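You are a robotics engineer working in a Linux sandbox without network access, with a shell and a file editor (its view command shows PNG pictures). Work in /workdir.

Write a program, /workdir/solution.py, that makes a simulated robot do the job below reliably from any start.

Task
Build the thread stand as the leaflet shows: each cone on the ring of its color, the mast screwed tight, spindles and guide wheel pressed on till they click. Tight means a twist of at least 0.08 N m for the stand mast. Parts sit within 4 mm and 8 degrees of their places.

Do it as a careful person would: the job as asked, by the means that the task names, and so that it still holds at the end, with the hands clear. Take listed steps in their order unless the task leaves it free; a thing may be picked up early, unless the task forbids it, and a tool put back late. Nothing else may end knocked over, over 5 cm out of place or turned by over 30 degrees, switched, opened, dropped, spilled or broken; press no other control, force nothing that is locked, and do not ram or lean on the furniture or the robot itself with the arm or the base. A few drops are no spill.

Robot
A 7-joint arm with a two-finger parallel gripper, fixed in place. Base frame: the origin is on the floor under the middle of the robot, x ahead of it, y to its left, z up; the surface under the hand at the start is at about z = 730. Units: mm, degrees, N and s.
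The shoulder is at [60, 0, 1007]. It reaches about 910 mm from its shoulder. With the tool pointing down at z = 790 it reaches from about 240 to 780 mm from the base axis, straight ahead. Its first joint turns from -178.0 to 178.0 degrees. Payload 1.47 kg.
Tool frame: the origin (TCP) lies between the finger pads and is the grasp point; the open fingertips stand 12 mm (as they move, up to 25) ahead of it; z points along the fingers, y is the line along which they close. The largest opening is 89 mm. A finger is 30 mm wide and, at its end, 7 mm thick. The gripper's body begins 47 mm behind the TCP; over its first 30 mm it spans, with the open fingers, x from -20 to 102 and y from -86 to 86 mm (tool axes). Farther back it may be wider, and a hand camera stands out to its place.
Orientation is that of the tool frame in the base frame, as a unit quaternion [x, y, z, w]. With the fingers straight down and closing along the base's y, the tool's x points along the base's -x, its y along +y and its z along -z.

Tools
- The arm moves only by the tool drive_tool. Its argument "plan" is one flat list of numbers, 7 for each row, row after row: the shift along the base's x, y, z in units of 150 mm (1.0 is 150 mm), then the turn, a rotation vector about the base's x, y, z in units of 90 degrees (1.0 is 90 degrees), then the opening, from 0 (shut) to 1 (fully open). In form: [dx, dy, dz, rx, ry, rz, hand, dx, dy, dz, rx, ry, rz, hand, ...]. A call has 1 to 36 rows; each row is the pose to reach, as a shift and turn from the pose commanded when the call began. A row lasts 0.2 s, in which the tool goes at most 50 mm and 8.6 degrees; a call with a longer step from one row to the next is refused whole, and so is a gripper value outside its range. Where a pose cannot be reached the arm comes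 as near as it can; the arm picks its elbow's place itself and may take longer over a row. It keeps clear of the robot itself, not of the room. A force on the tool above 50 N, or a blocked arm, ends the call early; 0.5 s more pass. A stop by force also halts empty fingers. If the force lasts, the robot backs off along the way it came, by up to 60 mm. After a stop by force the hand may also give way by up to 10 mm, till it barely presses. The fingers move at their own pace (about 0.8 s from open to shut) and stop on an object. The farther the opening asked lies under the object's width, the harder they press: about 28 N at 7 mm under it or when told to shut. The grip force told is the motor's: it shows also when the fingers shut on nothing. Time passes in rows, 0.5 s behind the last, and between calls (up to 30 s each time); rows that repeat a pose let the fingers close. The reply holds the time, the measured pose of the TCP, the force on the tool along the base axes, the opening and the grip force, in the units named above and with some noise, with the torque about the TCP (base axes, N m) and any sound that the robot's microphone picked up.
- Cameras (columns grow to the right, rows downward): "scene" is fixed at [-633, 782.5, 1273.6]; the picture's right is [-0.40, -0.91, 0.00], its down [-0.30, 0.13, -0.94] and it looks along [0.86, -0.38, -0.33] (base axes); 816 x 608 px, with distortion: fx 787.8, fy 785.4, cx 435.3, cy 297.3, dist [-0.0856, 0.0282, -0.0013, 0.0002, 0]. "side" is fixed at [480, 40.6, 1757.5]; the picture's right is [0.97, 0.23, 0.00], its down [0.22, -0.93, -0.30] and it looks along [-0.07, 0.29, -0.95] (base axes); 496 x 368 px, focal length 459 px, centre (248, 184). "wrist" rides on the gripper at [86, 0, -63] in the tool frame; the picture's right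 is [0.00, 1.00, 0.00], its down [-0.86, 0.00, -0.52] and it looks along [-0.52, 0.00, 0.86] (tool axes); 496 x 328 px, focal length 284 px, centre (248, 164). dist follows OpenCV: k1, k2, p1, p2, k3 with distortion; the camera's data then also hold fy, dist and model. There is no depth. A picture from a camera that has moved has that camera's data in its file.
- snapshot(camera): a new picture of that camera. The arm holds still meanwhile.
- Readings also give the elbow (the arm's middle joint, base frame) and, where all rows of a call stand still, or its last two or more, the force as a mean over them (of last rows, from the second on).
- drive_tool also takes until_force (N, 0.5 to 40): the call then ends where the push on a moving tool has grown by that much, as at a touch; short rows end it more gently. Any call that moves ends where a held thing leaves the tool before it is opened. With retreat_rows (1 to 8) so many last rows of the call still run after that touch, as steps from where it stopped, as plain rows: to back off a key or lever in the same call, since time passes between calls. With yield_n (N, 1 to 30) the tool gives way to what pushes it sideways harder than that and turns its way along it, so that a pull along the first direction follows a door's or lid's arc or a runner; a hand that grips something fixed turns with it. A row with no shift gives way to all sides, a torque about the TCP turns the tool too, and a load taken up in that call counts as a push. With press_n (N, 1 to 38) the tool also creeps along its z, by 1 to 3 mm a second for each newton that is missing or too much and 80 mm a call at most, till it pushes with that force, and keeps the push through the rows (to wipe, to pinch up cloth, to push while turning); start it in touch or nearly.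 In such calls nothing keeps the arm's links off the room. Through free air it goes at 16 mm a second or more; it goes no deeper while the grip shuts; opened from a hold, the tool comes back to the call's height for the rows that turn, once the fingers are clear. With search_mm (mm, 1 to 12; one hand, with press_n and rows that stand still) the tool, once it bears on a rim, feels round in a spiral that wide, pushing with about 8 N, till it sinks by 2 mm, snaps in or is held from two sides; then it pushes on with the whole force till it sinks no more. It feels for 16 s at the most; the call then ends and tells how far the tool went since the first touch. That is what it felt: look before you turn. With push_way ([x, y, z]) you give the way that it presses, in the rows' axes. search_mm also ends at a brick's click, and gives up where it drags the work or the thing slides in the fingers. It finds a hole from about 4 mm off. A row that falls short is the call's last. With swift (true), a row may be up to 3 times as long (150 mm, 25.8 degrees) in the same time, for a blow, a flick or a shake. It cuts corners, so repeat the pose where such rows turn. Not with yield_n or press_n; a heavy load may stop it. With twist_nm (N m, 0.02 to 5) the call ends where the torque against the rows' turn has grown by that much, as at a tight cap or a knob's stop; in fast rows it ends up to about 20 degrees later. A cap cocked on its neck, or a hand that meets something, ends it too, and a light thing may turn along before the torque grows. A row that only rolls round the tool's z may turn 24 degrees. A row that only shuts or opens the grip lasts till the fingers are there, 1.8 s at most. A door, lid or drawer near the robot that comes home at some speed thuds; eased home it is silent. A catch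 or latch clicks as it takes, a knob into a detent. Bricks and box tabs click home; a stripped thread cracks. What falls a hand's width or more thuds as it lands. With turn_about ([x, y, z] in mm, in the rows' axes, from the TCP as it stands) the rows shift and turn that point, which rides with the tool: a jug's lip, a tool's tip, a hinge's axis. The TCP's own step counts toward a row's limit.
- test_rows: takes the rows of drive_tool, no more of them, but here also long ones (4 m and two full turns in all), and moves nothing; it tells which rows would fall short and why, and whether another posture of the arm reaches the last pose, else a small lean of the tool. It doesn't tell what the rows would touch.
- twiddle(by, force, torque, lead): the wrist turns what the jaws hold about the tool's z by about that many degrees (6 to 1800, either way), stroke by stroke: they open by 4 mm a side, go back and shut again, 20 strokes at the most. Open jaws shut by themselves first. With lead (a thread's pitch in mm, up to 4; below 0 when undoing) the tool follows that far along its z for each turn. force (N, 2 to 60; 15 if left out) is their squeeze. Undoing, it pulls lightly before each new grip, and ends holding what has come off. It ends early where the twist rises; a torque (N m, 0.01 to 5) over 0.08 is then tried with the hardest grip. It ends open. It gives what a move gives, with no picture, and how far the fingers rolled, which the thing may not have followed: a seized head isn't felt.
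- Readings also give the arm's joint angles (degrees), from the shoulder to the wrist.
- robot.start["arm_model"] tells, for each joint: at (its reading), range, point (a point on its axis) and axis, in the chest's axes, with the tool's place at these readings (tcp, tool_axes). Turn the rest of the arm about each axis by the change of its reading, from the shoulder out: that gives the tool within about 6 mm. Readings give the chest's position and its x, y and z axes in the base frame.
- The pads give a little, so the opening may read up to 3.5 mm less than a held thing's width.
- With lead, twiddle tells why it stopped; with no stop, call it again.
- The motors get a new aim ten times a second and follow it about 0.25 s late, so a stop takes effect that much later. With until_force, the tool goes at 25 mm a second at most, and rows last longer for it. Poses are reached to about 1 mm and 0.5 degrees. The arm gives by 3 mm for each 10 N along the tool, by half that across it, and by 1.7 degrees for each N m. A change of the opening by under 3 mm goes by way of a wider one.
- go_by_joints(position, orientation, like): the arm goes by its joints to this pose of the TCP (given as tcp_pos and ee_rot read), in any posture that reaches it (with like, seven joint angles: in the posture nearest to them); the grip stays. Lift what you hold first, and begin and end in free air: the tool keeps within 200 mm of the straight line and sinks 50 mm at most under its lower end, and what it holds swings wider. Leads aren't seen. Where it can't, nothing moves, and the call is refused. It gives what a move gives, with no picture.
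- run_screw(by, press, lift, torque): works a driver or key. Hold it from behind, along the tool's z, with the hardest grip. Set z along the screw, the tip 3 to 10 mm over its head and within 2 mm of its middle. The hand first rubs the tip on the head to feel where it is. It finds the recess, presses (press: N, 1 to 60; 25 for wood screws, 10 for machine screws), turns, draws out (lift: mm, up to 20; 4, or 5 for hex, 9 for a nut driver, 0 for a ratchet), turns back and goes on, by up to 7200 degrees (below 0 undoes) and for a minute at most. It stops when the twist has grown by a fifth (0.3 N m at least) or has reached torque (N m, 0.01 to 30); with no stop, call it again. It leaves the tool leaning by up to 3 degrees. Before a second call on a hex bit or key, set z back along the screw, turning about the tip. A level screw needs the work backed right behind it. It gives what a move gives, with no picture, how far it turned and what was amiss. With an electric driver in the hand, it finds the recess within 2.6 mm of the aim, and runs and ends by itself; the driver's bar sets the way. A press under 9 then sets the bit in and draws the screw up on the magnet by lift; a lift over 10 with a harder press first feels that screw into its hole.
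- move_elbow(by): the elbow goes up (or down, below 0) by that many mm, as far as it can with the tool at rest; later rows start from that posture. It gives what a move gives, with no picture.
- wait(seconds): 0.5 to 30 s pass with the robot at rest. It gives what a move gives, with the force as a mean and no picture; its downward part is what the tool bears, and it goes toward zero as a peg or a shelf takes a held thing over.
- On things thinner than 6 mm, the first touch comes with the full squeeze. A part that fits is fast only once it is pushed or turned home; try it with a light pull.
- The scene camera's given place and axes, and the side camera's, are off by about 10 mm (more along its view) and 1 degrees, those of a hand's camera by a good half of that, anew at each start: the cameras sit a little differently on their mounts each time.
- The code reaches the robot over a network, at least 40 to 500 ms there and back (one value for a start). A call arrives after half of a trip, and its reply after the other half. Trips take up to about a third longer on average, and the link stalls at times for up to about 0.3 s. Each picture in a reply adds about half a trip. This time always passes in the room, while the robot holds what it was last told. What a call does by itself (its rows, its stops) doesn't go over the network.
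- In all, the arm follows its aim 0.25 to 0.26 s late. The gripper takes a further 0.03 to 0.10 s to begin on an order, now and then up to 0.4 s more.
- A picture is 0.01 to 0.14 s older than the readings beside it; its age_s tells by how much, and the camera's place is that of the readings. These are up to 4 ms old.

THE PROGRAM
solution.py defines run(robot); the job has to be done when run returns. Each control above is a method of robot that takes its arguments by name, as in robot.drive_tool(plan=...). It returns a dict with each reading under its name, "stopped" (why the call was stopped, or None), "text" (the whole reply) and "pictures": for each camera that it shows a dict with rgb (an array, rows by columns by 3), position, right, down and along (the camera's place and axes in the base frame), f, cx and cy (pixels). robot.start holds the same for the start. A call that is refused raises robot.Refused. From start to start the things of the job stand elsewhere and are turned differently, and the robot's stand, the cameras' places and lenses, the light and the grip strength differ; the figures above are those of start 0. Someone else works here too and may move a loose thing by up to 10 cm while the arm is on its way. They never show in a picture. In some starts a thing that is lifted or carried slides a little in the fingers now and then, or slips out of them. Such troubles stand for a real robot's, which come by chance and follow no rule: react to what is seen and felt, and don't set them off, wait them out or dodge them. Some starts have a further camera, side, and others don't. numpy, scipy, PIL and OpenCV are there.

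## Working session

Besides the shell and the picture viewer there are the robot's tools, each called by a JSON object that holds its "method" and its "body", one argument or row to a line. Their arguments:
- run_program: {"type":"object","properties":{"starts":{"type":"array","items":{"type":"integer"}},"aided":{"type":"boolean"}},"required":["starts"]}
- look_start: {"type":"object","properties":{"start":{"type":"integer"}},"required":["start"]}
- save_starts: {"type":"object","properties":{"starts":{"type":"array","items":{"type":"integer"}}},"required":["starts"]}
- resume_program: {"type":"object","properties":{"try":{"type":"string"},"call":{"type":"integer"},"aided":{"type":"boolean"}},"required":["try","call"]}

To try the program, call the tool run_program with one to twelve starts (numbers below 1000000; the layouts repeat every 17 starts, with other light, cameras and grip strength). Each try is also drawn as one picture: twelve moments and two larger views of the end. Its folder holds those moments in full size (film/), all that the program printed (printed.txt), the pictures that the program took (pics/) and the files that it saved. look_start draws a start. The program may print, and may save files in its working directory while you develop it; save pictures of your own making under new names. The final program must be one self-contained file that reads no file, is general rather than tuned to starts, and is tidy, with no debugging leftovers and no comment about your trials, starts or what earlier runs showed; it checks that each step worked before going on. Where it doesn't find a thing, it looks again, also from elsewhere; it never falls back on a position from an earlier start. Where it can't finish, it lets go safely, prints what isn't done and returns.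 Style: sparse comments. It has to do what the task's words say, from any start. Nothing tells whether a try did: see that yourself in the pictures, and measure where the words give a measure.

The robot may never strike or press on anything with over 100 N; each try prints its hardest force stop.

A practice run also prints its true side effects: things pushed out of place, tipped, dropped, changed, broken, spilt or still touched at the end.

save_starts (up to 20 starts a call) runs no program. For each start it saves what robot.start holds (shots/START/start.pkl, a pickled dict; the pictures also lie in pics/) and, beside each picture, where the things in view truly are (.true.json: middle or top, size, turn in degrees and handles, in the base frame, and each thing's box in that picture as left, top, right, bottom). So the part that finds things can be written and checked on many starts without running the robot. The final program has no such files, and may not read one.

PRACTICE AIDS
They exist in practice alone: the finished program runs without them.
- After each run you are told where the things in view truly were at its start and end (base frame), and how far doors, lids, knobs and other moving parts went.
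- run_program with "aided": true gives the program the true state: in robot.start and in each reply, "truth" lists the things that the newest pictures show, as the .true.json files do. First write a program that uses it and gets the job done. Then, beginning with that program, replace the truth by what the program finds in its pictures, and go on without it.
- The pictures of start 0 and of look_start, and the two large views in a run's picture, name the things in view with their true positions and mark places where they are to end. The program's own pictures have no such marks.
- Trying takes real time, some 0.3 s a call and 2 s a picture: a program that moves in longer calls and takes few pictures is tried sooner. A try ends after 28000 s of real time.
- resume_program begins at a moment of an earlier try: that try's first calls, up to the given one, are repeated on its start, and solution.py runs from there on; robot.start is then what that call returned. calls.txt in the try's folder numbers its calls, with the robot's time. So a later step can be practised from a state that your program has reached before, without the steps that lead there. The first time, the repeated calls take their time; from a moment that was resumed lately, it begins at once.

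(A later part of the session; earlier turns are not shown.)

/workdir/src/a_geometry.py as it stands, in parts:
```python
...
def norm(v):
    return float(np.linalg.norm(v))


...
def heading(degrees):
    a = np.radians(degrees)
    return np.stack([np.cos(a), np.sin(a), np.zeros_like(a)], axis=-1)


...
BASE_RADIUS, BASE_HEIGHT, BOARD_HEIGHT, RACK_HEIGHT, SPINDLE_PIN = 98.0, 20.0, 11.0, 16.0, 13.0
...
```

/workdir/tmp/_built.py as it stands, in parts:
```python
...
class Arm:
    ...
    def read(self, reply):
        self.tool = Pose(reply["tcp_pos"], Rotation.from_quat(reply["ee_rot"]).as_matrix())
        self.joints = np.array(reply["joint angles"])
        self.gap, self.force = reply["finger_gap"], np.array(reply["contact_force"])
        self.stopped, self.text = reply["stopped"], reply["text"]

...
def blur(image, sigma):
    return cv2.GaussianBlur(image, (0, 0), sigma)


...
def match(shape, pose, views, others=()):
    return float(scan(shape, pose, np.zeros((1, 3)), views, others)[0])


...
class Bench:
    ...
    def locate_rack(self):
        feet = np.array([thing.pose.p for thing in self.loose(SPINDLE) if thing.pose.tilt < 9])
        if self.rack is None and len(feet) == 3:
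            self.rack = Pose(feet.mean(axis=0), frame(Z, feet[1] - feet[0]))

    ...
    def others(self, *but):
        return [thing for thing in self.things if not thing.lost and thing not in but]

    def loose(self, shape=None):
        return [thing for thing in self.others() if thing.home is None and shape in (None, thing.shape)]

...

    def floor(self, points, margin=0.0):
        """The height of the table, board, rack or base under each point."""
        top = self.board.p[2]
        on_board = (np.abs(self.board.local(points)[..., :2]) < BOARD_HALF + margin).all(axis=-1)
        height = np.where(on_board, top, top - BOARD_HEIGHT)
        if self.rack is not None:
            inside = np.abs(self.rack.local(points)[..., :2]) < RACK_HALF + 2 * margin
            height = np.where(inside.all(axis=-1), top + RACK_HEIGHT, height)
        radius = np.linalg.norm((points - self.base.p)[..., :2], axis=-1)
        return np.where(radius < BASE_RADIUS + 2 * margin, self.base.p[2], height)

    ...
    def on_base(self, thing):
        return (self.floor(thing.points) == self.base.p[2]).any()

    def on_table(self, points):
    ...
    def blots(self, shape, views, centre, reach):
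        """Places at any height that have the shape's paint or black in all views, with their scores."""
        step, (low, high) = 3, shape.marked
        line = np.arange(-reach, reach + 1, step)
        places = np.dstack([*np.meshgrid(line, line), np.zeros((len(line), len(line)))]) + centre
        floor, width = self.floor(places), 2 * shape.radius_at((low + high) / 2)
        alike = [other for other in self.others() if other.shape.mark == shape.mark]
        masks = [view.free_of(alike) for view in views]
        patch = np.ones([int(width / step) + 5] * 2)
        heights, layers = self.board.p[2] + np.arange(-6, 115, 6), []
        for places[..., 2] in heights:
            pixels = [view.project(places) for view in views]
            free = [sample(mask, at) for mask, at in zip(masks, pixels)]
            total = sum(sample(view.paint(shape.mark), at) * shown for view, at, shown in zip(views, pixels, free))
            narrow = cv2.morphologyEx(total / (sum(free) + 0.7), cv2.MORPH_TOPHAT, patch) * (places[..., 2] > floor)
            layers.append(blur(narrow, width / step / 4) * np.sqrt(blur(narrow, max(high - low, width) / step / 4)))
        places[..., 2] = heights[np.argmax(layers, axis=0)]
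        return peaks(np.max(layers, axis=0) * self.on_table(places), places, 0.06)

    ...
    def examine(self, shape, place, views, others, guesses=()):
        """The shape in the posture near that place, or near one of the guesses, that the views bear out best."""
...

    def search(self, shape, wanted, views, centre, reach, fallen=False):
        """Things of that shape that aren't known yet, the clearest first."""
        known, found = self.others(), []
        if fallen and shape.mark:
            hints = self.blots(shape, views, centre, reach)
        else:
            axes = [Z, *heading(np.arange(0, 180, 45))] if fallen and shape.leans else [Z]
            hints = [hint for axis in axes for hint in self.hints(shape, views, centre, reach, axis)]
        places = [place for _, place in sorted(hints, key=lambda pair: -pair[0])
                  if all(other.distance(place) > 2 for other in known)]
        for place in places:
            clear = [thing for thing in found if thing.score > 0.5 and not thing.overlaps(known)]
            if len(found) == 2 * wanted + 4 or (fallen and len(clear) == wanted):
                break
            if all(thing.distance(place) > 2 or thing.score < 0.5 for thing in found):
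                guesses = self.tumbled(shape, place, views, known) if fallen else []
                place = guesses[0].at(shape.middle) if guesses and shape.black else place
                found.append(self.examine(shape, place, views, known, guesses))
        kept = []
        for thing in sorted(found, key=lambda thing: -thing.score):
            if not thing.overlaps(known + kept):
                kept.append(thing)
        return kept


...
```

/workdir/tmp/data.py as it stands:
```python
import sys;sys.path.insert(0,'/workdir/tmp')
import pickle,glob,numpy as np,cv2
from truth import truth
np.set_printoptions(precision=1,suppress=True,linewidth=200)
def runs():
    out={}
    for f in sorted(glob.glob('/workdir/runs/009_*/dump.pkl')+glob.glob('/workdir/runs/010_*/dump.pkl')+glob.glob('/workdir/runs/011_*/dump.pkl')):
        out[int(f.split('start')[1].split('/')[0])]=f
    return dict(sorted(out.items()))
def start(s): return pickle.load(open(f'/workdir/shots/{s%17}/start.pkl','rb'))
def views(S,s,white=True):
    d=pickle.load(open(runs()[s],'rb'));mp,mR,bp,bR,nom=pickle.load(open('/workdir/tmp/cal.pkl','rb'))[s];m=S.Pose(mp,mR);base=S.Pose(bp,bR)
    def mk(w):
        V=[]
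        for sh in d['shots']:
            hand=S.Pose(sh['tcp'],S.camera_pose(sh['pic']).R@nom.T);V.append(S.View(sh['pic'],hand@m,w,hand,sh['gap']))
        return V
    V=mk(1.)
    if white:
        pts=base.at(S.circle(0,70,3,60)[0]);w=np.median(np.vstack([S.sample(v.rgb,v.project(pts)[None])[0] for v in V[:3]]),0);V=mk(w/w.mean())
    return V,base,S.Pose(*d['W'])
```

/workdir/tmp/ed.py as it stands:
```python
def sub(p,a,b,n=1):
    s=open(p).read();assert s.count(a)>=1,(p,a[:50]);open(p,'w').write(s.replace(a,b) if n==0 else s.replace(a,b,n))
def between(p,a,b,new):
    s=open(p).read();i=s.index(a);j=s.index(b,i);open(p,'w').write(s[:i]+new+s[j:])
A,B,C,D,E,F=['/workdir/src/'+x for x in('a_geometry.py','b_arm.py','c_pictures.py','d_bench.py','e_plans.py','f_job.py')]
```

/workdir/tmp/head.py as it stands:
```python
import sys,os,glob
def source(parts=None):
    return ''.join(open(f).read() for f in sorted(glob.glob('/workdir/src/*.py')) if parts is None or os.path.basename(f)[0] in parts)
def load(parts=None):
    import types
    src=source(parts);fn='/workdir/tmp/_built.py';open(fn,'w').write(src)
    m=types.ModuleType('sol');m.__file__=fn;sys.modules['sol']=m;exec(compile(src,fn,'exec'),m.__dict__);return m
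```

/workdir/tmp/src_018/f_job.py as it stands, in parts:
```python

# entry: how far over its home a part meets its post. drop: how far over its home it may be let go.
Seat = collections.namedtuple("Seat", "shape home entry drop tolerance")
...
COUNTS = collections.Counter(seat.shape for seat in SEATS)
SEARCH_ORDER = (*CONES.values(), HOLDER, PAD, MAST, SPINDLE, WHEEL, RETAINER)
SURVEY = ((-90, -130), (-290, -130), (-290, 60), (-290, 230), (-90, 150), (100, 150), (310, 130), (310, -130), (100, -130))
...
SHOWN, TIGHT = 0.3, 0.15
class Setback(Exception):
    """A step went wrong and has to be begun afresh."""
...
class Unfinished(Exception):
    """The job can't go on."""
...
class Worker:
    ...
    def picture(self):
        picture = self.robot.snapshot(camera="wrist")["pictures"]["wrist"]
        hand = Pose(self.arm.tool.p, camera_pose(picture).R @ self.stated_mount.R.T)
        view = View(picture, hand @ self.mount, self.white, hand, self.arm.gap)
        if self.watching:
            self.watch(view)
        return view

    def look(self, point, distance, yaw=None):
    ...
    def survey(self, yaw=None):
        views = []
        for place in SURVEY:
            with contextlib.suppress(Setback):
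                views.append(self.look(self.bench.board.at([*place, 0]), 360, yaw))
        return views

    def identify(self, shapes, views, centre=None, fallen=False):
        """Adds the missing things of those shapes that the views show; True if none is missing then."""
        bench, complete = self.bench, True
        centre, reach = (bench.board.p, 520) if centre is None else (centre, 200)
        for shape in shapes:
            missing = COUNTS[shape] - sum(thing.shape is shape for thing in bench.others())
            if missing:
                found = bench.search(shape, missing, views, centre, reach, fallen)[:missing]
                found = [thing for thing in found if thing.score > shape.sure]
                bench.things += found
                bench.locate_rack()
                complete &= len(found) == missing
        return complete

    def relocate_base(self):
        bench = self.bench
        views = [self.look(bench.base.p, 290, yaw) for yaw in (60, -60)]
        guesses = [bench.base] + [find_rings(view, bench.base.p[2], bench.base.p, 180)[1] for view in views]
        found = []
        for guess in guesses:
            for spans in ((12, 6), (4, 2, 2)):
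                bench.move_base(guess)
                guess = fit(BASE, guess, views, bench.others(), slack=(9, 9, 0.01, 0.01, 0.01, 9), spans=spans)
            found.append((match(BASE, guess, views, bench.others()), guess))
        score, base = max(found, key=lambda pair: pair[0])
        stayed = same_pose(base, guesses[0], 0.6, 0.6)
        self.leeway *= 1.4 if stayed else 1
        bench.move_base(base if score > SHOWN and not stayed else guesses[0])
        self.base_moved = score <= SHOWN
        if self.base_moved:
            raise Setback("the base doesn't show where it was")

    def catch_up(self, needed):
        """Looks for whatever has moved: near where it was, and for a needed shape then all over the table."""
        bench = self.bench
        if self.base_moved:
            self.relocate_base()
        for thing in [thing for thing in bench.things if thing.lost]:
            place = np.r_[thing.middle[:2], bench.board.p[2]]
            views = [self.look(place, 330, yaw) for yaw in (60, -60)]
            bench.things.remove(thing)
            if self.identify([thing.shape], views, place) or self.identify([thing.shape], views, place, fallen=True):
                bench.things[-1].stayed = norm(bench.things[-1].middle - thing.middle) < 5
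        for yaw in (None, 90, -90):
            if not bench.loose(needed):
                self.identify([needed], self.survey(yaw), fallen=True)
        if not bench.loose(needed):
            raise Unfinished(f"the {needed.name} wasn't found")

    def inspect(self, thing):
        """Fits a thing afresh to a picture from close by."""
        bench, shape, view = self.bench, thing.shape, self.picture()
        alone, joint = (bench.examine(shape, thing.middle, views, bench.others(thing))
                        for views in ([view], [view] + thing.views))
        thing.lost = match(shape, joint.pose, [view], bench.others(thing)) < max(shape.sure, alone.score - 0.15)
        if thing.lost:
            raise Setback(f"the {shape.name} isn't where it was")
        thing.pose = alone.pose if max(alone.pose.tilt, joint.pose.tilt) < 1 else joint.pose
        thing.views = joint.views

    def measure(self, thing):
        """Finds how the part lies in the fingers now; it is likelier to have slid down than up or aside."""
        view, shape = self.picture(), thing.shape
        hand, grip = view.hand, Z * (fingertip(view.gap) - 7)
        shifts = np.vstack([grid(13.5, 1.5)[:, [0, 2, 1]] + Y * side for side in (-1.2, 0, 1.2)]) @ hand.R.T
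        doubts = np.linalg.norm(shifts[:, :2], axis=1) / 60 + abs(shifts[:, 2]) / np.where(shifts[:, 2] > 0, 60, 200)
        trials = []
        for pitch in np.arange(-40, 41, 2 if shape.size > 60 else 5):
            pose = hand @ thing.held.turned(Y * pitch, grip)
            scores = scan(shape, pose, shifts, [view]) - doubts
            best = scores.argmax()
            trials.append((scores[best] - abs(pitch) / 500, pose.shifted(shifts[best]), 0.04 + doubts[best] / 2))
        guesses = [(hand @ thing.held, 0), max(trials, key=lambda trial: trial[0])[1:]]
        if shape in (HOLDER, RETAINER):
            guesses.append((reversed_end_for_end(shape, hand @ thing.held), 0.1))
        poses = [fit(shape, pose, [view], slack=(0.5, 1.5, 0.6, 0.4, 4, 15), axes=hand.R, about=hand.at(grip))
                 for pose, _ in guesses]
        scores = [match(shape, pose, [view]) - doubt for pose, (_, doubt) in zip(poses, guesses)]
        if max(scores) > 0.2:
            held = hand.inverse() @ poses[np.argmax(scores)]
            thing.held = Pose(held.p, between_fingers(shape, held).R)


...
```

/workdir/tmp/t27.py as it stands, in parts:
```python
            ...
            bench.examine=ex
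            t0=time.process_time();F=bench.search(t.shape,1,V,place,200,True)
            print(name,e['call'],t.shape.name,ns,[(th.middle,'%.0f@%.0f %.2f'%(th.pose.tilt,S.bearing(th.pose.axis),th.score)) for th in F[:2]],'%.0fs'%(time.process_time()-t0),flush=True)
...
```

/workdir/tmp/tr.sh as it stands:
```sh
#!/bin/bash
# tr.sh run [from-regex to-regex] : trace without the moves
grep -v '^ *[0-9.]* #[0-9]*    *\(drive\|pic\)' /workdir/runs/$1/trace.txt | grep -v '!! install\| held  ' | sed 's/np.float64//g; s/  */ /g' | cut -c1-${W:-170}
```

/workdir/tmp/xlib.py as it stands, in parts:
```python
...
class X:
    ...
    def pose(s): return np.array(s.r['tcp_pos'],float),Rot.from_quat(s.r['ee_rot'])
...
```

```bash
cd /workdir && cat tmp/mock.py; cat tmp/sh.py
```

```text
import sys;sys.path.insert(0,'/workdir/tmp')
from data import *
import head,time
S=head.load();Z=S.Z;Pose=S.Pose
SH={s.name:s for s in S.SEARCH_ORDER}
COL={'spindle':(50,50,55),'felt pad':(75,75,82),'cone holder':(200,60,45),'retainer':(190,190,188),'mast':(170,170,170),'guide wheel':(150,150,150),'blue cone':(50,85,180),'gold cone':(220,165,40),'green cone':(55,135,65)}
def mesh(sh):
    o=[tuple(x) for x in sh.outer];b=sh.bore.clip(0,None) if sh.bore[0,1]>0 else np.array([(0,0),(sh.height,0)])
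    prof=[tuple(b[0])]+o+[tuple(b[1]),tuple(b[0])];Q=[];C=[];h=S.heading(np.arange(33)*360/32)
    for (z0,r0),(z1,r1) in zip(prof,prof[1:]):
        if r0==0 and r1==0: continue
        n=int(abs(z1-z0)/9)+1
        for k in range(n):
            za,ra,zb,rb=z0+(z1-z0)*k/n,r0+(r1-r0)*k/n,z0+(z1-z0)*(k+1)/n,r0+(r1-r0)*(k+1)/n
            c=np.array(COL[sh.name],float);zm=(za+zb)/2
            if 'cone' in sh.name and sh is not S.HOLDER and (zm<5 or zm>76.65 or z1<z0): c[:]=215
            if sh is S.MAST and 150<=zm<=177.6: c[:]=40
            if z1<z0: c*=.35
            Q.append(np.stack([h[:-1]*ra+Z*za,h[1:]*ra+Z*za,h[1:]*rb+Z*zb,h[:-1]*rb+Z*zb],1));C+= [c]*32
    return np.vstack(Q),np.array(C)
MESH={n:mesh(s) for n,s in SH.items()}
class Refused(Exception): pass
class Mock:
    Refused=Refused
    def __init__(s,lay,seed=0,slips=(),moves=(),slides=(),verbose=False):
        s.rng=np.random.default_rng(seed);s.start=start(lay);L=pickle.load(open('/workdir/tmp/layouts.pkl','rb'))[lay]
        s.B=S.Bench(Pose(*L['base']));s.B.leaflet=Pose(*L['leaflet']);s.B.things=[S.Thing(SH[n],Pose(p,R)) for n,p,R in L['things']];s.B.locate_rack()
        s.chain=S.Chain(s.start);s.cmd=s.tool=Pose(s.start['tcp_pos'],s.chain.tool.R);s.q=np.array(s.start['joint angles'])
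        s.stated=s.tool.inverse()@S.camera_pose(s.start['pictures']['wrist']);s.mount=s.stated@Pose(s.rng.normal(0,2.5,3),S.turn(s.rng.normal(0,.4,3)))
        s.gap=89.;s.held=None;s.clock=0;s.calls=0;s.pics=0;s.slips,s.moves,s.slides=set(slips),set(moves),set(slides);s.picks=0;s.log=[];s.turned=0;s.verbose=verbose;s.rows_held=0;s.order=[]
    def say(s,*a):
        m=' '.join(map(str,a))
        if not s.log or s.log[-1]!=m: s.log.append(m);print('   [mock %ds]'%s.clock,m,flush=True)
    def reply(s,stopped=None,text=''):
        s.calls+=1;q=s.chain.solve(Pose.batch([s.tool]))[0][0];q[6]=s.q[6]+S.wrap(q[6]-s.q[6]);s.q=q
        return {'tcp_pos':s.tool.p.round(1).tolist(),'ee_rot':S.Rotation.from_matrix(s.tool.R).as_quat().round(4).tolist(),'joint angles':q.tolist(),'finger_gap':s.gap,'contact_force':[0,0,0],'stopped':stopped,'text':text,'clock':s.clock}
    def rows(s,plan):
        r=np.array(plan).reshape(-1,7);assert 1<=len(r)<=36,len(r);return r,[Pose(s.cmd.p+x[:3]*150,S.turn(x[3:6]*90)@s.cmd.R) for x in r]
    def test_rows(s,plan):
        P=Pose.batch(s.rows(plan)[1]);q=s.chain.solve(P)[0];e=np.linalg.norm(s.chain.forward(q)[0].p-P.p,axis=1)
        return {'would fall short':1} if e.max()>3 else {}
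    def post(s,th,pose):
        for seat in S.SEATS:
            if seat.shape.name.split()[-1]==th.shape.name.split()[-1]:
                h=s.B.base.at(seat.home.p);d=S.norm((pose.p-h)[:2])
                if d<(8 if th.shape in(S.SPINDLE,) else 14) and pose.tilt<12: return seat,h,d
        return None,None,None
    def blocked(s,tool,force):
        if s.held is None: return (tool.at(S.hand_balls(round(s.gap))[:200,:3])[:,2]-s.B.floor(tool.at(S.hand_balls(round(s.gap))[:200,:3]))).min()<-1.5
        th=s.held;pose=tool@th.held;seat,h,d=s.post(th,pose)
        if seat:
            up=pose.p[2]-h[2];cur=(s.tool@th.held).p[2]-h[2]
            if cur>=seat.entry-.01 and up<seat.entry and (d>(11 if 'cone'==th.shape.name[-4:] else 3.5 if th.shape is S.PAD else 1.6) or pose.tilt>5): return True
            return up<(5.3 if th.shape is S.MAST and not th.fastened else 0)
        if th.shape is S.SPINDLE and s.B.rack is not None and (abs(s.B.rack.local(pose.p)[:2])<S.RACK_HALF).all(): return pose.p[2]<742
        P=pose.at(th.shape.balls[:,:3]);return (P[:,2]-2-s.B.floor(P)).min()<-.3 and tool.p[2]<s.tool.p[2]
    def hits(s):
        hb=S.hand_balls(round(s.gap));P=s.tool.at(hb[:,:3])
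        if (P[:,2]-s.B.floor(P)).min()<-2: s.say('HIT floor')
        c=s.B.leaflet.local(P)
        if ((abs(c[:,0])<210)&(c[:,1]>0)&(c[:,1]<297)&(c[:,2]<0)).any(): s.say('HIT leaflet')
        for th in s.B.things:
            if th is s.held or S.norm(th.middle-s.tool.p)>420: continue
            if th.distance(P).min()<-1 and s.gap>1 or th.distance(P).min()<-1: s.say('HIT hand',th.shape.name,s.where())
            if s.held is not None and s.held.overlaps([th]) and S.norm((s.held.pose.p-th.pose.p)[:2])>14: s.say('HIT',s.held.shape.name,th.shape.name)
    def where(s):
        import traceback
        return '<'.join([f.name for f in traceback.extract_stack() if '_built' in f.filename][::-1][1:5])
    def step(s,tool):
        s.tool=tool
        if s.held is not None: s.held.pose=tool@s.held.held
    def scatter(s,th,reach,topple):
        for k in range(200):
            p=th.middle+np.r_[s.rng.uniform(-1,1,2)*(reach+k/2),0];lean=th.pose.tilt if th.pose.tilt>80 else 0
            if topple: lean=s.rng.choice([l for l in th.shape.leans if l>80 and (l<100 or th.shape is S.RETAINER) and th.shape is not S.PAD] or [0])
            t=S.Thing(th.shape,S.resting(th.shape,S.leaning(lean,s.rng.uniform(0,360)),p,s.B.floor(p)));f=s.B.floor(t.points,3);l=s.B.board.local(t.points)
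            if f.min()==f.max()<745 and -215<l[:,1].min() and l[:,1].max()<165 and abs(l[:,0]).max()<420 and np.hypot(*p[:2])<800 and all(o.distance(t.points).min()>4 for o in s.B.others(th)): th.pose=t.pose;return
    def drive_tool(s,plan,until_force=None,press_n=None,push_way=None):
        r,P=s.rows(plan);d=np.diff(np.vstack([np.zeros(6),r[:,:6]]),axis=0)
        if np.linalg.norm(d[:,:3],axis=1).max()*150>50 or np.linalg.norm(d[:,3:],axis=1).max()*90>8.6: raise Refused('step')
        s.clock+=.2*len(r)+.8;want=r[-1,6]*89.1;text='';moving=np.abs(r[:,:6]).max()>0 and not press_n
        if press_n:
            for _ in range(int(press_n*1.8*(.2*len(r)+.5)*4)):
                t=s.tool.shifted(-Z*.25)
                if s.blocked(t,press_n):
                    if s.held is not None and s.held.shape in(S.SPINDLE,S.WHEEL) and not s.held.fastened:
                        seat,h,_=s.post(s.held,s.held.pose)
                        if seat and s.held.pose.p[2]-h[2]<1 and press_n>6: s.held.fastened=True;text='heard: snap'
                    break
                s.step(t)
            s.cmd=s.tool.shifted(-Z*press_n*.25);s.hits();return s.reply(None,text)
        if s.held is None and not (want<1 and not moving): s.gap=want
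        elif s.held is None:
            for th in s.B.things:
                ax=s.tool.local(th.pose.at(np.outer(np.linspace(0,th.shape.height,300),Z)));tip=S.fingertip(th.shape.radius*1.6)
                m=(abs(ax[:,0])<15)&(ax[:,2]<tip)&(ax[:,2]>tip-42)&(abs(ax[:,1])<s.gap/2)
                if m.any() and th.home is None:
                    w=2*th.shape.radius_at(np.linspace(0,th.shape.height,300)[m]).max();s.held=th;th.held=s.tool.inverse()@th.pose;th.held.p[1]-=ax[m,1].mean();s.picks+=1;s.rows_held=0;th.fastened=False;break
            s.gap=w if s.held else 0.
            if s.verbose and s.held: s.say('grip',s.held.shape.name,'tilt %d lean %d'%(S.angle(s.tool.axis,-Z),S.angle(s.held.held.axis,-Z)))
        elif want>s.gap: s.let_go();s.gap=want
        if s.held is None and moving and s.picks in s.moves and want>20:
            th=min(s.B.loose(),key=lambda t:S.norm(t.middle-P[-1].p))
            if S.norm(th.middle-P[-1].p)<170 and P[-1].p[2]<P[0].p[2]+100 and th.shape not in(S.SPINDLE,S.MAST): s.moves.discard(s.picks);s.scatter(th,70,False);s.say('moved',th.shape.name)
        err=Pose(s.rng.normal(0,.6,3),S.turn(s.rng.normal(0,.12,3))) if moving else s.cmd.inverse()@s.tool
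        for goal in P if moving else []:
            q=s.chain.solve(Pose.batch([goal]))[0][0];q[6]=s.q[6]+S.wrap(q[6]-s.q[6]);s.q=q
            if abs(q[6])>176: s.say('J7 %d'%q[6])
            g=goal@err;a=s.tool;n=int(S.norm(g.p-a.p)/(.5 if until_force else 15))+1
            for k in range(n):
                t=a.toward(g,(k+1)/n)
                if t.p[2]<s.tool.p[2] and s.blocked(t,0):
                    s.cmd=s.tool
                    if not until_force: s.say('RAM',s.where(),s.held and s.held.shape.name,s.held and s.held.pose.p.round(1))
                    return s.reply('stopped: the force on the tool changed')
                s.step(t)
                if not until_force or k==n-1: s.hits()
            if s.held is not None:
                s.rows_held+=1
                if s.picks in s.slides and s.rows_held==10:
                    s.slides.discard(s.picks);s.held.held=s.held.held.turned(S.Y*s.rng.normal(0,6),Z*15.).shifted(s.tool.R.T@Z*-s.rng.uniform(1,4)+S.X*s.rng.normal(0,1.5));s.say('slid',s.held.shape.name)
                if s.picks in s.slips and s.rows_held==12:
                    s.slips.discard(s.picks);th=s.held;s.held=None;s.gap=0;s.scatter(th,50,True);s.say('slipped',th.shape.name,th.pose.tilt);s.cmd=s.tool;return s.reply('stopped: the held thing left the tool')
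        s.cmd=P[-1];out=s.reply()
        return out
    def let_go(s):
        th,s.held=s.held,None;seat,h,d=s.post(th,th.pose)
        if seat and th.pose.p[2]-h[2]<seat.entry-2:
            fall=th.pose.p[2]-h[2];R=S.frame(Z,th.pose.R[:,0])
            if th.shape in(S.SPINDLE,S.WHEEL,S.MAST) and not th.fastened: th.pose=Pose(h+Z*fall,R);return
            th.pose=Pose(h,R);th.home=seat.home;s.order.append(th.shape.name)
            if seat.shape is not th.shape and not any(q.shape is th.shape and S.norm(q.home.p-seat.home.p)<1 for q in S.SEATS): s.say('WRONG station')
            if s.verbose: s.say('seated',th.shape.name,'fall %d'%fall)
        else:
            lean=min([0]+[l for l in th.shape.leans if l>80],key=lambda l:abs(l-th.pose.tilt));p=th.middle
            th.pose=S.resting(th.shape,S.frame(S.leaning(lean,S.bearing(th.pose.axis))[:,2],th.pose.R[:,0]),p,s.B.floor(p));s.say('set down',th.shape.name,lean,'fall %.1f'%(p[2]-th.middle[2]))
    def twiddle(s,by,force,torque,lead):
        s.clock+=55;th=s.held;s.turned+=1;s.step(s.tool.shifted(-Z*2.65));s.cmd=s.tool
        if s.turned<2: return s.reply()
        th.fastened=True;s.let_go();s.gap=37.5;return s.reply('the twist at the wrist rose to the torque asked for')
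    def go_by_joints(s,position,orientation,like):
        s.cmd=Pose(position,S.Rotation.from_quat(orientation).as_matrix());s.step(s.cmd);s.q=np.array(like);s.clock+=4;return s.reply()
    def snapshot(s,camera):
        s.pics+=1;pic=dict(s.start['pictures']['wrist']);cam=s.tool@s.mount;st=s.tool@s.stated;K=2
        im=np.full((328*K,496*K,3),(215,214,205),np.uint8);f=pic['f']*K;c=np.array([pic['cx'],pic['cy']])*K-.5
        def px(P): l=cam.local(P);return ((l[...,:2]/np.maximum(l[...,2:],5)*f+c)*16).clip(-1e6,1e6).astype(np.int32),l[...,2]
        def poly(P,col):
            l=cam.local(P);o=[]
            for a,b,la,lb in zip(P,np.roll(P,-1,0),l[:,2],np.roll(l[:,2],-1)):
                if la>20:o.append(a)
                if (la>20)!=(lb>20): o.append(a+(b-a)*(20-la)/(lb-la))
            if len(o)>2: cv2.fillPoly(im,[px(np.array(o))[0]],tuple(map(int,col)),cv2.LINE_8,4)
        B=s.B
        poly(B.board.at(S.BOARD_CORNERS-Z*11),(160,130,90));poly(B.board.at(S.BOARD_CORNERS),(205,175,130))
        poly(B.leaflet.at(np.array([[-210,0,0],[210,0,0],[210,297,0],[-210,297,0.]])),(190,190,190))
        for p,t in zip(S.LEAFLET.points,S.LEAFLET.tangents):
            q,z=px(B.leaflet.at(np.array([p-t*4,p+t*4])))
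            if z.min()>20: cv2.line(im,tuple(map(int,q[0])),tuple(map(int,q[1])),(110,110,110),2,cv2.LINE_8,4)
        poly(B.base.at(S.circle(-20,98,60)[0]),(170,170,165));poly(B.base.at(S.circle(0,98,60)[0]),(220,220,220))
        for k,at in S.STATIONS.items():
            for r,col in ((35.7,COL[k+' cone']),(22.2,(220,220,220)),(4,(40,40,40))): poly(B.base.at(S.circle(0,r,60)[0]+at),col)
        poly(B.rack.at(S.BOARD_CORNERS/[360,150,1]*[62,11.5,0]+Z*13),(150,95,55))
        Q=[];C=[]
        for th in B.things:
            q,col=MESH[th.shape.name];w=th.pose.at(q.reshape(-1,3)).reshape(-1,4,3);n=S.unit(np.cross(w[:,2]-w[:,0],w[:,3]-w[:,1]))
            m=((cam.p-w[:,0])*n).sum(1)>0
            if th.shape is S.SPINDLE and th.pose.tilt<5: m&=w[:,:,2].mean(1)>B.floor(th.pose.p)
            Q.append(w[m]);C.append(col[m]*(.72+.28*(n[m]@S.unit(np.array([.2,.3,1]))))[:,None])
            if th.shape is S.WHEEL:
                p,t=th.pose.at(S.WHEEL.wires[0]),S.WHEEL.wires[1]@th.pose.R.T;a=S.unit(np.cross(t,cam.p-p))*1.4
                Q.append(np.stack([p-t*2.4-a,p+t*2.4-a,p+t*2.4+a,p-t*2.4+a],1));C.append(np.full((len(p),3),105.))
        Q,C=np.vstack(Q),np.vstack(C);q,z=px(Q);d=np.linalg.norm(Q.mean(1)-cam.p,axis=1);ok=(z.min(1)>15)&(abs(q.mean(1)/16-c).max(1)<700)
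        for lo,hi,_ in S.hand_boxes(s.gap)[:8]: pass
        for i in np.argsort(-d):
            if ok[i]: cv2.fillConvexPoly(im,q[i],C[i].tolist(),cv2.LINE_8,4)
        for lo,hi,_ in S.hand_boxes(s.gap)[:8]:
            k=np.array(list(S.itertools.product(*zip(lo,hi))),float);k[:,2]=np.maximum(k[:,2],-65);cv2.fillConvexPoly(im,cv2.convexHull(px(s.tool.at(k))[0]),(35,35,35),cv2.LINE_8,4)
        im=cv2.GaussianBlur(cv2.resize(im,(496,328),interpolation=cv2.INTER_AREA),(0,0),.6)
        pic.update(rgb=(im+s.rng.normal(0,1.5,im.shape)).clip(0,255).astype(np.uint8),position=st.p.round(1).tolist(),right=st.R[:,0].tolist(),down=st.R[:,1].tolist(),along=st.R[:,2].tolist())
        cv2.imwrite('/tmp/mockpics/%03d.jpg'%s.pics,pic['rgb'][...,::-1]) if s.verbose else None
        return {'pictures':{'wrist':pic}}
if __name__=='__main__':
    import os,argparse;os.makedirs('/tmp/mockpics',exist_ok=True);cv2.setNumThreads(1)
    a=argparse.ArgumentParser();a.add_argument('lays',type=int,nargs='+');a.add_argument('-v',action='store_true');a.add_argument('--seed',type=int,default=0)
    for k in('slips','moves','slides'): a.add_argument('--'+k,type=int,nargs='*',default=[])
    a=a.parse_args()
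    for lay in a.lays:
        t=time.time();print('--- layout',lay,flush=True);m=Mock(lay,lay+100*a.seed,a.slips,a.moves,a.slides,a.v);S.run(m)
        print('=== layout',lay,'seated',len(m.order),'in order',m.order==[x.shape.name for x in S.SEATS][:len(m.order)],'sim %ds calls %d pics %d real %ds'%(m.clock,m.calls,m.pics,time.time()-t),flush=True)
# sh.py scale cols run:n ... : pictures side by side
from rp import *
sc,cols=float(sys.argv[1]),int(sys.argv[2]);ims=[];R={}
for a in sys.argv[3:]:
    name,ns=a.split(':');r=R.setdefault(name,Run(name))
    for n in ns.split(','):
        if n.startswith('c'):
            n=[int(m.group(2)) for l in r.trace if (m:=re.search(r'#(\d+) +pic (\d+) ',l)) and int(m.group(1))>=int(n[1:])][0]
        im=cv2.resize(cv2.imread(r.files[int(n)]),None,fx=sc,fy=sc,interpolation=cv2.INTER_CUBIC);cv2.putText(im,f'{name[-2:]}:{n}',(4,16),0,.55,(0,0,255),2);ims.append(im)
while len(ims)%cols: ims.append(ims[0]*0)
cv2.imwrite('o.jpg',np.vstack([np.hstack(ims[i:i+cols]) for i in range(0,len(ims),cols)]))
```

```bash
cd /workdir && for s in 40 43 44 45; do echo "=========== $s"; W=150 tmp/tr.sh 018_start$s | grep -v 'thing \|calibrated\|measured\|^ *[0-9.]* #[0-9]* base' | tail -42; done
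```

```text
=========== 40
 278.3 #126 !! inspect Setback the spindle isn't where it was
 282.1 #127 ==== install 1 spindle
 282.1 #127 LOST spindle [384.5 314.8 764.3] tilt 91.0@46
 292.2 #133 identify ['spindle'] {} False [('retainer', '[333.0 190.9 730.0] tilt 0.0@98', 0.62)]
 292.2 #133 identify ['spindle'] {'fallen': True} False [('spindle', '[384.3 314.8 764.3] tilt 91.0@46', np.float32(0.58))]
 308.1 #136 !! inspect Setback the spindle isn't where it was
 308.1 #136 !! inspect Setback the spindle isn't where it was
 312.0 #137 ==== install 1 spindle
 312.0 #137 LOST spindle [384.3 314.8 764.3] tilt 91.0@46
 321.8 #143 identify ['spindle'] {} False [('retainer', '[333.0 190.9 730.0] tilt 0.0@98', 0.62)]
 321.8 #143 identify ['spindle'] {'fallen': True} False [('spindle', '[384.5 314.8 764.3] tilt 91.0@46', np.float32(0.58))]
 338.8 #146 !! inspect Setback the spindle isn't where it was
 338.8 #146 !! inspect Setback the spindle isn't where it was
 343.0 #147 ==== install 1 spindle
 343.0 #147 LOST spindle [384.5 314.8 764.3] tilt 91.0@46
 353.2 #153 identify ['spindle'] {} False [('retainer', '[333.0 190.9 730.0] tilt 0.0@98', 0.62)]
 353.2 #153 identify ['spindle'] {'fallen': True} False [('spindle', '[384.3 315.1 764.3] tilt 91.0@46', np.float32(0.57))]
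 369.4 #156 !! inspect Setback the spindle isn't where it was
 369.4 #156 !! inspect Setback the spindle isn't where it was
 373.3 #157 ==== install 1 spindle
 373.3 #157 LOST spindle [384.3 315.1 764.3] tilt 91.0@46
 383.6 #163 identify ['spindle'] {} False [('retainer', '[333.0 190.9 730.0] tilt 0.0@98', 0.62)]
 383.6 #163 identify ['spindle'] {'fallen': True} False [('spindle', '[384.4 314.8 764.3] tilt 91.0@46', np.float32(0.58))]
 400.6 #166 !! inspect Setback the spindle isn't where it was
 400.6 #166 !! inspect Setback the spindle isn't where it was
 404.1 #167 ==== install 1 spindle
 404.1 #167 LOST spindle [384.4 314.8 764.3] tilt 91.0@46
 414.2 #173 identify ['spindle'] {} False [('retainer', '[333.0 190.9 730.0] tilt 0.0@98', 0.62)]
 414.2 #173 identify ['spindle'] {'fallen': True} False [('spindle', '[384.2 314.9 764.3] tilt 91.0@46', np.float32(0.57))]
 429.7 #176 inspected spindle [385.4 313.8 764.3] tilt 91.0@46 mid [430.7 362.4 763.1]
 441.7 #181 picked spindle cost 16.3 width 9.4 gap 10.0 tool tilt 45 [-102.4 0.0 21.8] lean 90.2
 488.3 #209 confirm True lift -0.5 lost False
 488.3 #209 installed True
 488.3 #209 ==== install 2 spindle
 493.8 #211 go_by 0 unwind<travel<look<survey [365.4, 405.3, 1066.3] F [-0.3, -0.3, 0.2] gap 0.0 J3 1 J7 -128 
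 506.7 #219 go_by 0 unwind<travel<look<survey [31.1, 515.8, 1029.5] F [1.0, 0.7, 0.4] gap 0.0 J3 1 J7 0 
 529.9 #240 identify ['spindle'] {'fallen': True} False [('spindle', '[351.1 421.5 747.5] tilt 0.0@0', np.float32(0.57))]
 593.4 #267 identify ['spindle'] {'fallen': True} False [('spindle', '[351.1 421.5 747.5] tilt 0.0@0', np.float32(0.57))]
 656.8 #294 identify ['spindle'] {'fallen': True} False [('spindle', '[351.1 421.5 747.5] tilt 0.0@0', np.float32(0.57))]
 656.8 #294 !! catch_up Unfinished the spindle wasn't found
 656.8 #294 !! catch_up Unfinished the spindle wasn't found
 688.8 #295 cpu 332.693279647
=========== 43
 410.8 #224 identify ['spindle'] {} False [('spindle', '[377.2 517.9 747.5] tilt 0.0@0', np.float32(0.75))]
 410.8 #224 identify ['spindle'] {'fallen': True} False [('spindle', '[377.2 517.9 747.5] tilt 0.0@0', np.float32(0.75))]
 445.4 #251 identify ['spindle'] {'fallen': True} False [('spindle', '[377.2 517.9 747.5] tilt 0.0@0', np.float32(0.75))]
 501.3 #278 identify ['spindle'] {'fallen': True} False [('spindle', '[377.2 517.9 747.5] tilt 0.0@0', np.float32(0.75))]
 557.5 #305 identify ['spindle'] {'fallen': True} True [('spindle', '[533.2 159.8 737.3] tilt 91.0@44', np.float32(0.46))]
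 557.5 #305 !! choose Setback the hand can't get at the spindle
 589.5 #306 ==== install 2 spindle
 589.5 #306 LOST spindle [533.2 159.8 737.3] tilt 91.0@44
 600.0 #312 identify ['spindle'] {} False [('spindle', '[377.2 517.9 747.5] tilt 0.0@0', np.float32(0.75))]
 600.0 #312 identify ['spindle'] {'fallen': True} False [('spindle', '[377.2 517.9 747.5] tilt 0.0@0', np.float32(0.75))]
 637.3 #339 identify ['spindle'] {'fallen': True} False [('spindle', '[377.2 517.9 747.5] tilt 0.0@0', np.float32(0.75))]
 693.2 #366 identify ['spindle'] {'fallen': True} False [('spindle', '[377.2 517.9 747.5] tilt 0.0@0', np.float32(0.75))]
 749.2 #393 identify ['spindle'] {'fallen': True} True [('spindle', '[254.8 307.1 748.3] tilt 91.0@38', np.float32(0.47))]
 783.6 #396 !! inspect Setback the spindle isn't where it was
 783.6 #396 !! inspect Setback the spindle isn't where it was
 786.6 #397 ==== install 2 spindle
 786.6 #397 LOST spindle [254.8 307.1 748.3] tilt 91.0@38
 795.5 #403 identify ['spindle'] {} False [('spindle', '[377.2 517.9 747.5] tilt 0.0@0', np.float32(0.75))]
 795.5 #403 identify ['spindle'] {'fallen': True} False [('spindle', '[377.2 517.9 747.5] tilt 0.0@0', np.float32(0.75))]
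 830.6 #430 identify ['spindle'] {'fallen': True} False [('spindle', '[377.2 517.9 747.5] tilt 0.0@0', np.float32(0.75))]
 886.7 #457 identify ['spindle'] {'fallen': True} False [('spindle', '[377.2 517.9 747.5] tilt 0.0@0', np.float32(0.75))]
 943.5 #484 identify ['spindle'] {'fallen': True} True [('spindle', '[532.1 160.3 737.3] tilt 91.0@44', np.float32(0.47))]
 943.5 #484 !! choose Setback the hand can't get at the spindle
 975.5 #485 ==== install 2 spindle
 975.5 #485 LOST spindle [532.1 160.3 737.3] tilt 91.0@44
 986.0 #491 identify ['spindle'] {} False [('spindle', '[377.2 517.9 747.5] tilt 0.0@0', np.float32(0.75))]
 986.0 #491 identify ['spindle'] {'fallen': True} False [('spindle', '[377.2 517.9 747.5] tilt 0.0@0', np.float32(0.75))]
1023.3 #518 identify ['spindle'] {'fallen': True} False [('spindle', '[377.2 517.9 747.5] tilt 0.0@0', np.float32(0.75))]
1079.5 #545 identify ['spindle'] {'fallen': True} False [('spindle', '[377.2 517.9 747.5] tilt 0.0@0', np.float32(0.75))]
1136.4 #572 identify ['spindle'] {'fallen': True} True [('spindle', '[254.2 306.5 748.3] tilt 91.0@38', np.float32(0.5))]
1170.7 #575 !! inspect Setback the spindle isn't where it was
1170.7 #575 !! inspect Setback the spindle isn't where it was
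1173.6 #576 ==== install 2 spindle
1173.6 #576 LOST spindle [254.2 306.5 748.3] tilt 91.0@38
1182.6 #582 identify ['spindle'] {} False [('spindle', '[377.2 517.9 747.5] tilt 0.0@0', np.float32(0.75))]
1182.6 #582 identify ['spindle'] {'fallen': True} False [('spindle', '[377.2 517.9 747.5] tilt 0.0@0', np.float32(0.75))]
1217.7 #609 identify ['spindle'] {'fallen': True} False [('spindle', '[377.2 517.9 747.5] tilt 0.0@0', np.float32(0.75))]
1274.1 #636 identify ['spindle'] {'fallen': True} False [('spindle', '[377.2 517.9 747.5] tilt 0.0@0', np.float32(0.75))]
1330.9 #663 identify ['spindle'] {'fallen': True} False [('spindle', '[377.2 517.9 747.5] tilt 0.0@0', np.float32(0.75))]
1330.9 #663 !! catch_up Unfinished the spindle wasn't found
1330.9 #663 !! catch_up Unfinished the spindle wasn't found
1362.3 #664 cpu 1266.660333882
=========== 44
1279.7 #853 picked felt pad cost 15.3 width 54.0 gap 54.4 tool tilt 60 [-15.0 -0.0 22.5] lean 60.1
1305.3 #871 confirm False lift 6.2 lost False
1305.3 #871 installed False
1305.3 #871 ==== install 4 felt pad
1320.1 #879 picked felt pad cost 11.6 width 54.0 gap 53.5 tool tilt 30 [-3.7 0.0 25.9] lean 30.0
1343.2 #898 confirm False lift 4.3 lost False
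1343.2 #898 installed False
1343.2 #898 ==== install 4 felt pad
1357.8 #905 picked felt pad cost 15.2 width 54.0 gap 54.1 tool tilt 60 [-14.7 0.0 21.5] lean 60.3
1380.8 #919 go_by 0 unwind<travel<look<confirm [496.4, 340.7, 1026.6] F [-0.2, 0.9, 0.7] gap 0.1 J3 0 J7 -60 
1386.1 #922 confirm False lift 5.9 lost False
1386.1 #922 installed False
1386.1 #922 ==== install 4 felt pad
1402.3 #930 picked felt pad cost 15.5 width 54.0 gap 53.6 tool tilt 60 [-15.0 -0.0 21.9] lean 59.8
1428.2 #948 confirm False lift 6.7 lost False
1428.2 #948 installed False
1428.2 #948 ==== install 4 felt pad
1441.7 #955 picked felt pad cost 10.2 width 54.0 gap 54.6 tool tilt 45 [4.7 0.0 24.4] lean -44.8
1468.8 #974 confirm False lift 4.8 lost False
1468.8 #974 installed False
1468.8 #974 ==== install 4 felt pad
1481.9 #979 picked felt pad cost 15.4 width 54.0 gap 54.9 tool tilt 60 [-14.7 0.0 22.1] lean 59.8
1508.2 #998 confirm False lift 4.4 lost False
1508.2 #998 installed False
1508.2 #998 ==== install 4 felt pad
1521.9 #1004 picked felt pad cost 15.4 width 54.0 gap 54.4 tool tilt 60 [-14.6 -0.0 23.1] lean 60.0
1538.5 #1016 confirm True lift 0.5 lost False
1538.5 #1016 installed True
1538.5 #1016 ==== install 5 felt pad
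1549.1 #1019 !! inspect Setback the felt pad isn't where it was
1549.1 #1019 !! inspect Setback the felt pad isn't where it was
1551.5 #1020 ==== install 5 felt pad
1551.5 #1020 LOST felt pad [486.9 384.6 770.1] tilt 20.4@-65
1560.8 #1026 identify ['felt pad'] {} False [('spindle', '[421.3 421.5 747.5] tilt 0.0@0', np.float32(0.47))]
1560.8 #1026 identify ['felt pad'] {'fallen': True} False [('spindle', '[421.3 421.5 747.5] tilt 0.0@0', np.float32(0.47))]
1565.4 #1028 go_by 0 unwind<travel<look<survey [513.3, 372.0, 1027.6] F [0.1, -0.1, -0.4] gap 0.0 J3 0 J7 57 
1589.0 #1055 identify ['felt pad'] {'fallen': True} False [('spindle', '[421.3 421.5 747.5] tilt 0.0@0', np.float32(0.47))]
1615.4 #1082 identify ['felt pad'] {'fallen': True} False [('spindle', '[421.3 421.5 747.5] tilt 0.0@0', np.float32(0.47))]
1643.0 #1109 identify ['felt pad'] {'fallen': True} False [('spindle', '[421.3 421.5 747.5] tilt 0.0@0', np.float32(0.47))]
1643.0 #1109 !! catch_up Unfinished the felt pad wasn't found
1643.0 #1109 !! catch_up Unfinished the felt pad wasn't found
1645.1 #1110 cpu 199.217075055
=========== 45
 256.7 #160 identify ['felt pad'] {} True [('felt pad', '[388.9 399.1 741.0] tilt 0.0@-149', 0.63)]
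 261.9 #163 inspected felt pad [270.5 330.2 730.0] tilt 0.0@14 mid [270.5 330.2 735. ]
 271.2 #169 picked felt pad cost 3.3 width 54.0 gap 53.4 tool tilt 0 [-0.0 0.0 24.5] lean -0.1
 285.1 #178 confirm True lift 1.0 lost False
 285.1 #178 installed True
 285.1 #178 ==== install 5 felt pad
 289.9 #181 inspected felt pad [388.9 398.8 741.0] tilt 0.0@26 mid [388.9 398.8 746. ]
 299.6 #186 picked felt pad cost 8.6 width 54.0 gap 54.1 tool tilt 0 [9.8 0.0 24.6] lean -0.1
 299.6 #189 DROPPED felt pad row 1 of 8 [379.2, 397.1, 830.0] 0.0
 306.1 #191 installed False
 306.1 #191 ==== install 5 felt pad
 306.1 #191 LOST felt pad [388.6 399.8 805.4] tilt 0.2@-74
 315.8 #197 identify ['felt pad'] {} True [('felt pad', '[388.3 398.7 741.0] tilt 0.0@-164', 0.6)]
 321.1 #200 inspected felt pad [388.3 398.8 741.0] tilt 0.0@28 mid [388.3 398.8 746. ]
 330.2 #205 picked felt pad cost 8.6 width 54.0 gap 53.9 tool tilt 0 [10.1 -0.0 25.0] lean 0.1
 342.8 #214 confirm True lift -0.5 lost False
 342.8 #214 installed True
 342.8 #214 ==== install 6 cone holder
 346.6 #217 inspected cone holder [194.3 402.5 730.0] tilt 0.0@-25 mid [194.3 402.5 750. ]
 355.9 #223 picked cone holder cost 2.1 width 27.1 gap 27.7 tool tilt 0 [0.5 0.0 39.4] lean 0.1
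 370.6 #232 confirm True lift -1.0 lost False
 370.6 #232 installed True
 370.6 #232 ==== install 7 cone holder
 374.9 #235 inspected cone holder [362.8 304.4 741.0] tilt 0.0@-45 mid [362.8 304.4 761. ]
 383.8 #241 picked cone holder cost 1.9 width 27.1 gap 27.7 tool tilt 0 [-0.6 0.0 38.9] lean 0.1
 397.3 #250 confirm True lift -0.5 lost False
 397.3 #250 installed True
 397.3 #250 ==== install 8 cone holder
 406.5 #253 inspected cone holder [379.1 249.0 744.7] tilt 95.0@-136 mid [364.7 235.1 743. ]
 424.0 #260 picked cone holder cost 13.6 width 26.6 gap 27.4 tool tilt 20 [27.1 0.0 29.6] lean -75.0
 424.0 #263 DROPPED cone holder row 11 of 28 [346.3, 240.7, 871.3] 0.0
 432.0 #265 installed False
 432.0 #265 ==== install 8 cone holder
 432.0 #265 LOST cone holder [356.4 265.3 841.2] tilt 71.4@-96
 439.6 #271 identify ['cone holder'] {} False [('felt pad', '[456.5 385.9 760.5] tilt 0.0@0', 0.6)]
 439.6 #271 identify ['cone holder'] {'fallen': True} False [('felt pad', '[456.5 385.9 760.5] tilt 0.0@0', 0.6)]
 464.4 #298 identify ['cone holder'] {'fallen': True} False [('felt pad', '[456.5 385.9 760.5] tilt 0.0@0', 0.6)]
 490.4 #325 identify ['cone holder'] {'fallen': True} False [('felt pad', '[456.5 385.9 760.5] tilt 0.0@0', 0.6)]
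 517.8 #352 identify ['cone holder'] {'fallen': True} False [('felt pad', '[456.5 385.9 760.5] tilt 0.0@0', 0.6)]
 517.8 #352 !! catch_up Unfinished the cone holder wasn't found
 517.8 #352 !! catch_up Unfinished the cone holder wasn't found
 519.3 #353 cpu 90.01226862
```

```bash
cd /workdir/tmp && cat > e1.py <<'EOF'
from ed import *
sub(D,"layers.append(blur(narrow, width / step / 4) * np.sqrt(blur(narrow, max(high - low, width) / step / 4)))",
      "layers.append(blur(narrow, width / step / 4) * np.sqrt(abs(blur(narrow, max(high - low, width) / step / 4))))")
sub(D,'''    def floor(self, points, margin=0.0):''','''    def missing(self, shape):
        return COUNTS[shape] - sum(thing.shape is shape for thing in self.others())

    def floor(self, points, margin=0.0):''')
sub(D,'''        return (self.floor(thing.points) == self.base.p[2]).any()
''','''        return np.linalg.norm((thing.points - self.base.p)[:, :2], axis=1).min() < BASE_RADIUS - 10
''')
between(F,"    def identify(self, shapes","    def relocate_base",'''    def identify(self, shapes, views, centre=None, fallen=False):
        """Adds the missing things of those shapes that the views show; True if none is missing then."""
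        bench = self.bench
        centre, reach = (bench.board.p, 520) if centre is None else (centre, 200)
        for shape in filter(bench.missing, shapes):
            found = bench.search(shape, views, centre, reach, fallen)[:bench.missing(shape)]
            bench.things += [thing for thing in found if thing.score > shape.sure]
            bench.locate_rack()
        return not any(map(bench.missing, shapes))

    def seek(self, shape, near):
        """Looks at a place from three sides for a missing part, however it may lie."""
        place, views = np.r_[near[:2], self.bench.board.p[2]], []
        for way, yaw in ((0, 60), (120, 0), (240, -60)) if self.bench.missing(shape) else ():
            with contextlib.suppress(Setback):
                views.append(self.look(place + heading(way) * 60, 330, yaw))
        if views and not self.identify([shape], views, place):
            self.identify([shape], views, place, fallen=True)

''')
between(F,"    def catch_up(self, needed)","    def measure(self",'''    def catch_up(self, needed):
        """Looks for whatever has moved: near where it was, and then all over the table."""
        bench = self.bench
        if self.base_moved:
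            self.relocate_base()
        for thing in [thing for thing in bench.things if thing.lost]:
            bench.things.remove(thing)
            self.seek(thing.shape, thing.middle)
            for other in bench.loose(thing.shape):
                other.stayed |= norm(other.middle - thing.middle) < 5
        for yaw in (None, 90, -90):
            views = self.survey(yaw) if any(map(bench.missing, SEARCH_ORDER)) else []
            for shape in filter(bench.missing, SEARCH_ORDER):
                for thing in bench.search(shape, views, bench.board.p, 520, fallen=True)[:bench.missing(shape) + 1]:
                    self.seek(shape, thing.middle)
            if bench.loose(needed):
                return
        raise Unfinished(f"the {needed.name} wasn't found")

    def inspect(self, thing):
        """Fits a thing afresh to a picture from close by."""
        bench, shape, view = self.bench, thing.shape, self.picture()
        alone, joint = (bench.examine(shape, thing.middle, views, bench.others(thing), [thing.pose])
                        for views in ([view], [view] + thing.views))
        thing.lost = match(shape, joint.pose, [view], bench.others(thing)) < max(SHOWN, alone.score - 0.15)
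        if thing.lost:
            raise Setback(f"the {shape.name} isn't where it was")
        thing.pose = alone.pose if max(alone.pose.tilt, joint.pose.tilt) < 1 else joint.pose
        thing.views = joint.views

''')
sub(D,'''    def search(self, shape, wanted, views, centre, reach, fallen=False):
        """Things of that shape that aren't known yet, the clearest first."""
        known, found = self.others(), []
''','''    def search(self, shape, views, centre, reach, fallen=False):
        """Things of that shape that aren't known yet, the clearest first."""
        known, found, wanted = self.others(), [], self.missing(shape)
''')
# seats move to geometry so that the bench can count
s=open(F).read();i=s.index("# entry: how far");j=s.index("SEARCH_ORDER = ")
block=s[i:j];open(F,'w').write(s[:i]+s[j:])
open(A,'a').write("\n"+block)
EOF
python3 e1.py && sed -i 's/bench.search(t.shape,1,V/bench.search(t.shape,V/' t27.py && tail -25 ../src/a_geometry.py && head -14 ../src/f_job.py && cat head.py && grep -n "search(" *.py | grep -v "re.search" | head
```

```text
# The leaflet is an A3 card; its frame lies in the middle of its lower edge.
LEAFLET_HALF, LEAFLET_LENGTH, LEAFLET_SLOPE = 210.0, 297.0, 60.0
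LEAFLET = Drawing(None, lines([((-201, y, 0), (201, y, 0)) for y in (3, 95, 182)]
                              + [((x, 8, 0), (x, 182, 0)) for x in (-205, 0, 205)]
                              + [((x, 95, 0), (x, 182, 0)) for x in (-100.5, 100.5)], 7, WIRE_SIDE))

# entry: how far over its home a part meets its post. drop: how far over its home it may be let go.
Seat = collections.namedtuple("Seat", "shape home entry drop tolerance")


def seats():
    """Each part's place on the base, in the leaflet's order."""
    stations = [STATIONS[colour] for colour in ("blue", "green", "gold")]
    cones = [CONES[colour] for colour in ("blue", "green", "gold")]
    top, on_pad, on_cone = SPINDLE.height - SPINDLE_PIN, PAD.height, PAD.height + cones[0].height
    return ([Seat(SPINDLE, Pose(at - Z * SPINDLE_PIN), SPINDLE_PIN, 0, 0.5) for at in stations]
            + [Seat(PAD, Pose(at), top, 90, 1.0) for at in stations]
            + [Seat(HOLDER, Pose(at + Z * on_pad), top - on_pad, 75, 0.6) for at in stations]
            + [Seat(cone, Pose(at + Z * on_pad), top - on_pad, 24, 1.2) for cone, at in zip(cones, stations)]
            + [Seat(RETAINER, Pose(at + Z * on_cone), top - on_cone, 6, 0.6) for at in stations]
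            + [Seat(MAST, Pose(Z * 4), 13, 0, 0.6), Seat(WHEEL, Pose(Z * 181.7), 13, 0, 0.6)])


SEATS = seats()
COUNTS = collections.Counter(seat.shape for seat in SEATS)


SEARCH_ORDER = (*CONES.values(), HOLDER, PAD, MAST, SPINDLE, WHEEL, RETAINER)
SURVEY = ((-90, -130), (-290, -130), (-290, 60), (-290, 230), (-90, 150), (100, 150), (310, 130), (310, -130), (100, -130))
# Where to try when a part bears on its post's end: across the fingers, and along their line.
NUDGES = ((0, 0), (0, 0), (1.5, 0), (-1.5, 0), (0, 1.5), (0, -1.5), (3, 0), (-3, 0), (1.8, 1.8), (-1.8, -1.8),
          (1.8, -1.8), (-1.8, 1.8), (4.5, 0), (-4.5, 0))
# Each push's force, and how far the part must have sunk for the next push to follow.
CLICK_PUSHES, SLIDE_PUSHES = ((8, 2), (12, 7), (16, 7), (22, 7)), ((5, 1), (8, 1.5), (9, 1.5), (10, 3), (10, 5), (10, 7))
SHOWN, TIGHT = 0.3, 0.15


class Setback(Exception):
    """A step went wrong and has to be begun afresh."""
import sys,os,glob
def source(parts=None):
    return ''.join(open(f).read() for f in sorted(glob.glob('/workdir/src/*.py')) if parts is None or os.path.basename(f)[0] in parts)
def load(parts=None):
    import types
    src=source(parts);fn='/workdir/tmp/_built.py';open(fn,'w').write(src)
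    m=types.ModuleType('sol');m.__file__=fn;sys.modules['sol']=m;exec(compile(src,fn,'exec'),m.__dict__);return m
_built.py:983:    def search(self, shape, wanted, views, centre, reach, fallen=False):
_built.py:1476:                found = bench.search(shape, missing, views, centre, reach, fallen)[:missing]
e1.py:16:            found = bench.search(shape, views, centre, reach, fallen)[:bench.missing(shape)]
e1.py:44:                for thing in bench.search(shape, views, bench.board.p, 520, fallen=True)[:bench.missing(shape) + 1]:
e1.py:62:sub(D,'''    def search(self, shape, wanted, views, centre, reach, fallen=False):
e1.py:65:''','''    def search(self, shape, views, centre, reach, fallen=False):
mklay.py:20:    w=B.search(S.WHEEL,1,V,W.at([320,0,0]),200)[0].pose if V else W@S.Pose([300,40,0])
solution_013.py:919:    def search(self, shape, wanted, views, centre, reach, fallen=False):
solution_013.py:1406:                found = bench.search(shape, missing, views, centre, reach, fallen)[:missing]
t25.py:14:for th in bench.search(S.SPINDLE,1,V,place,200,True): print(th.middle,th.pose.tilt,th.score)
```

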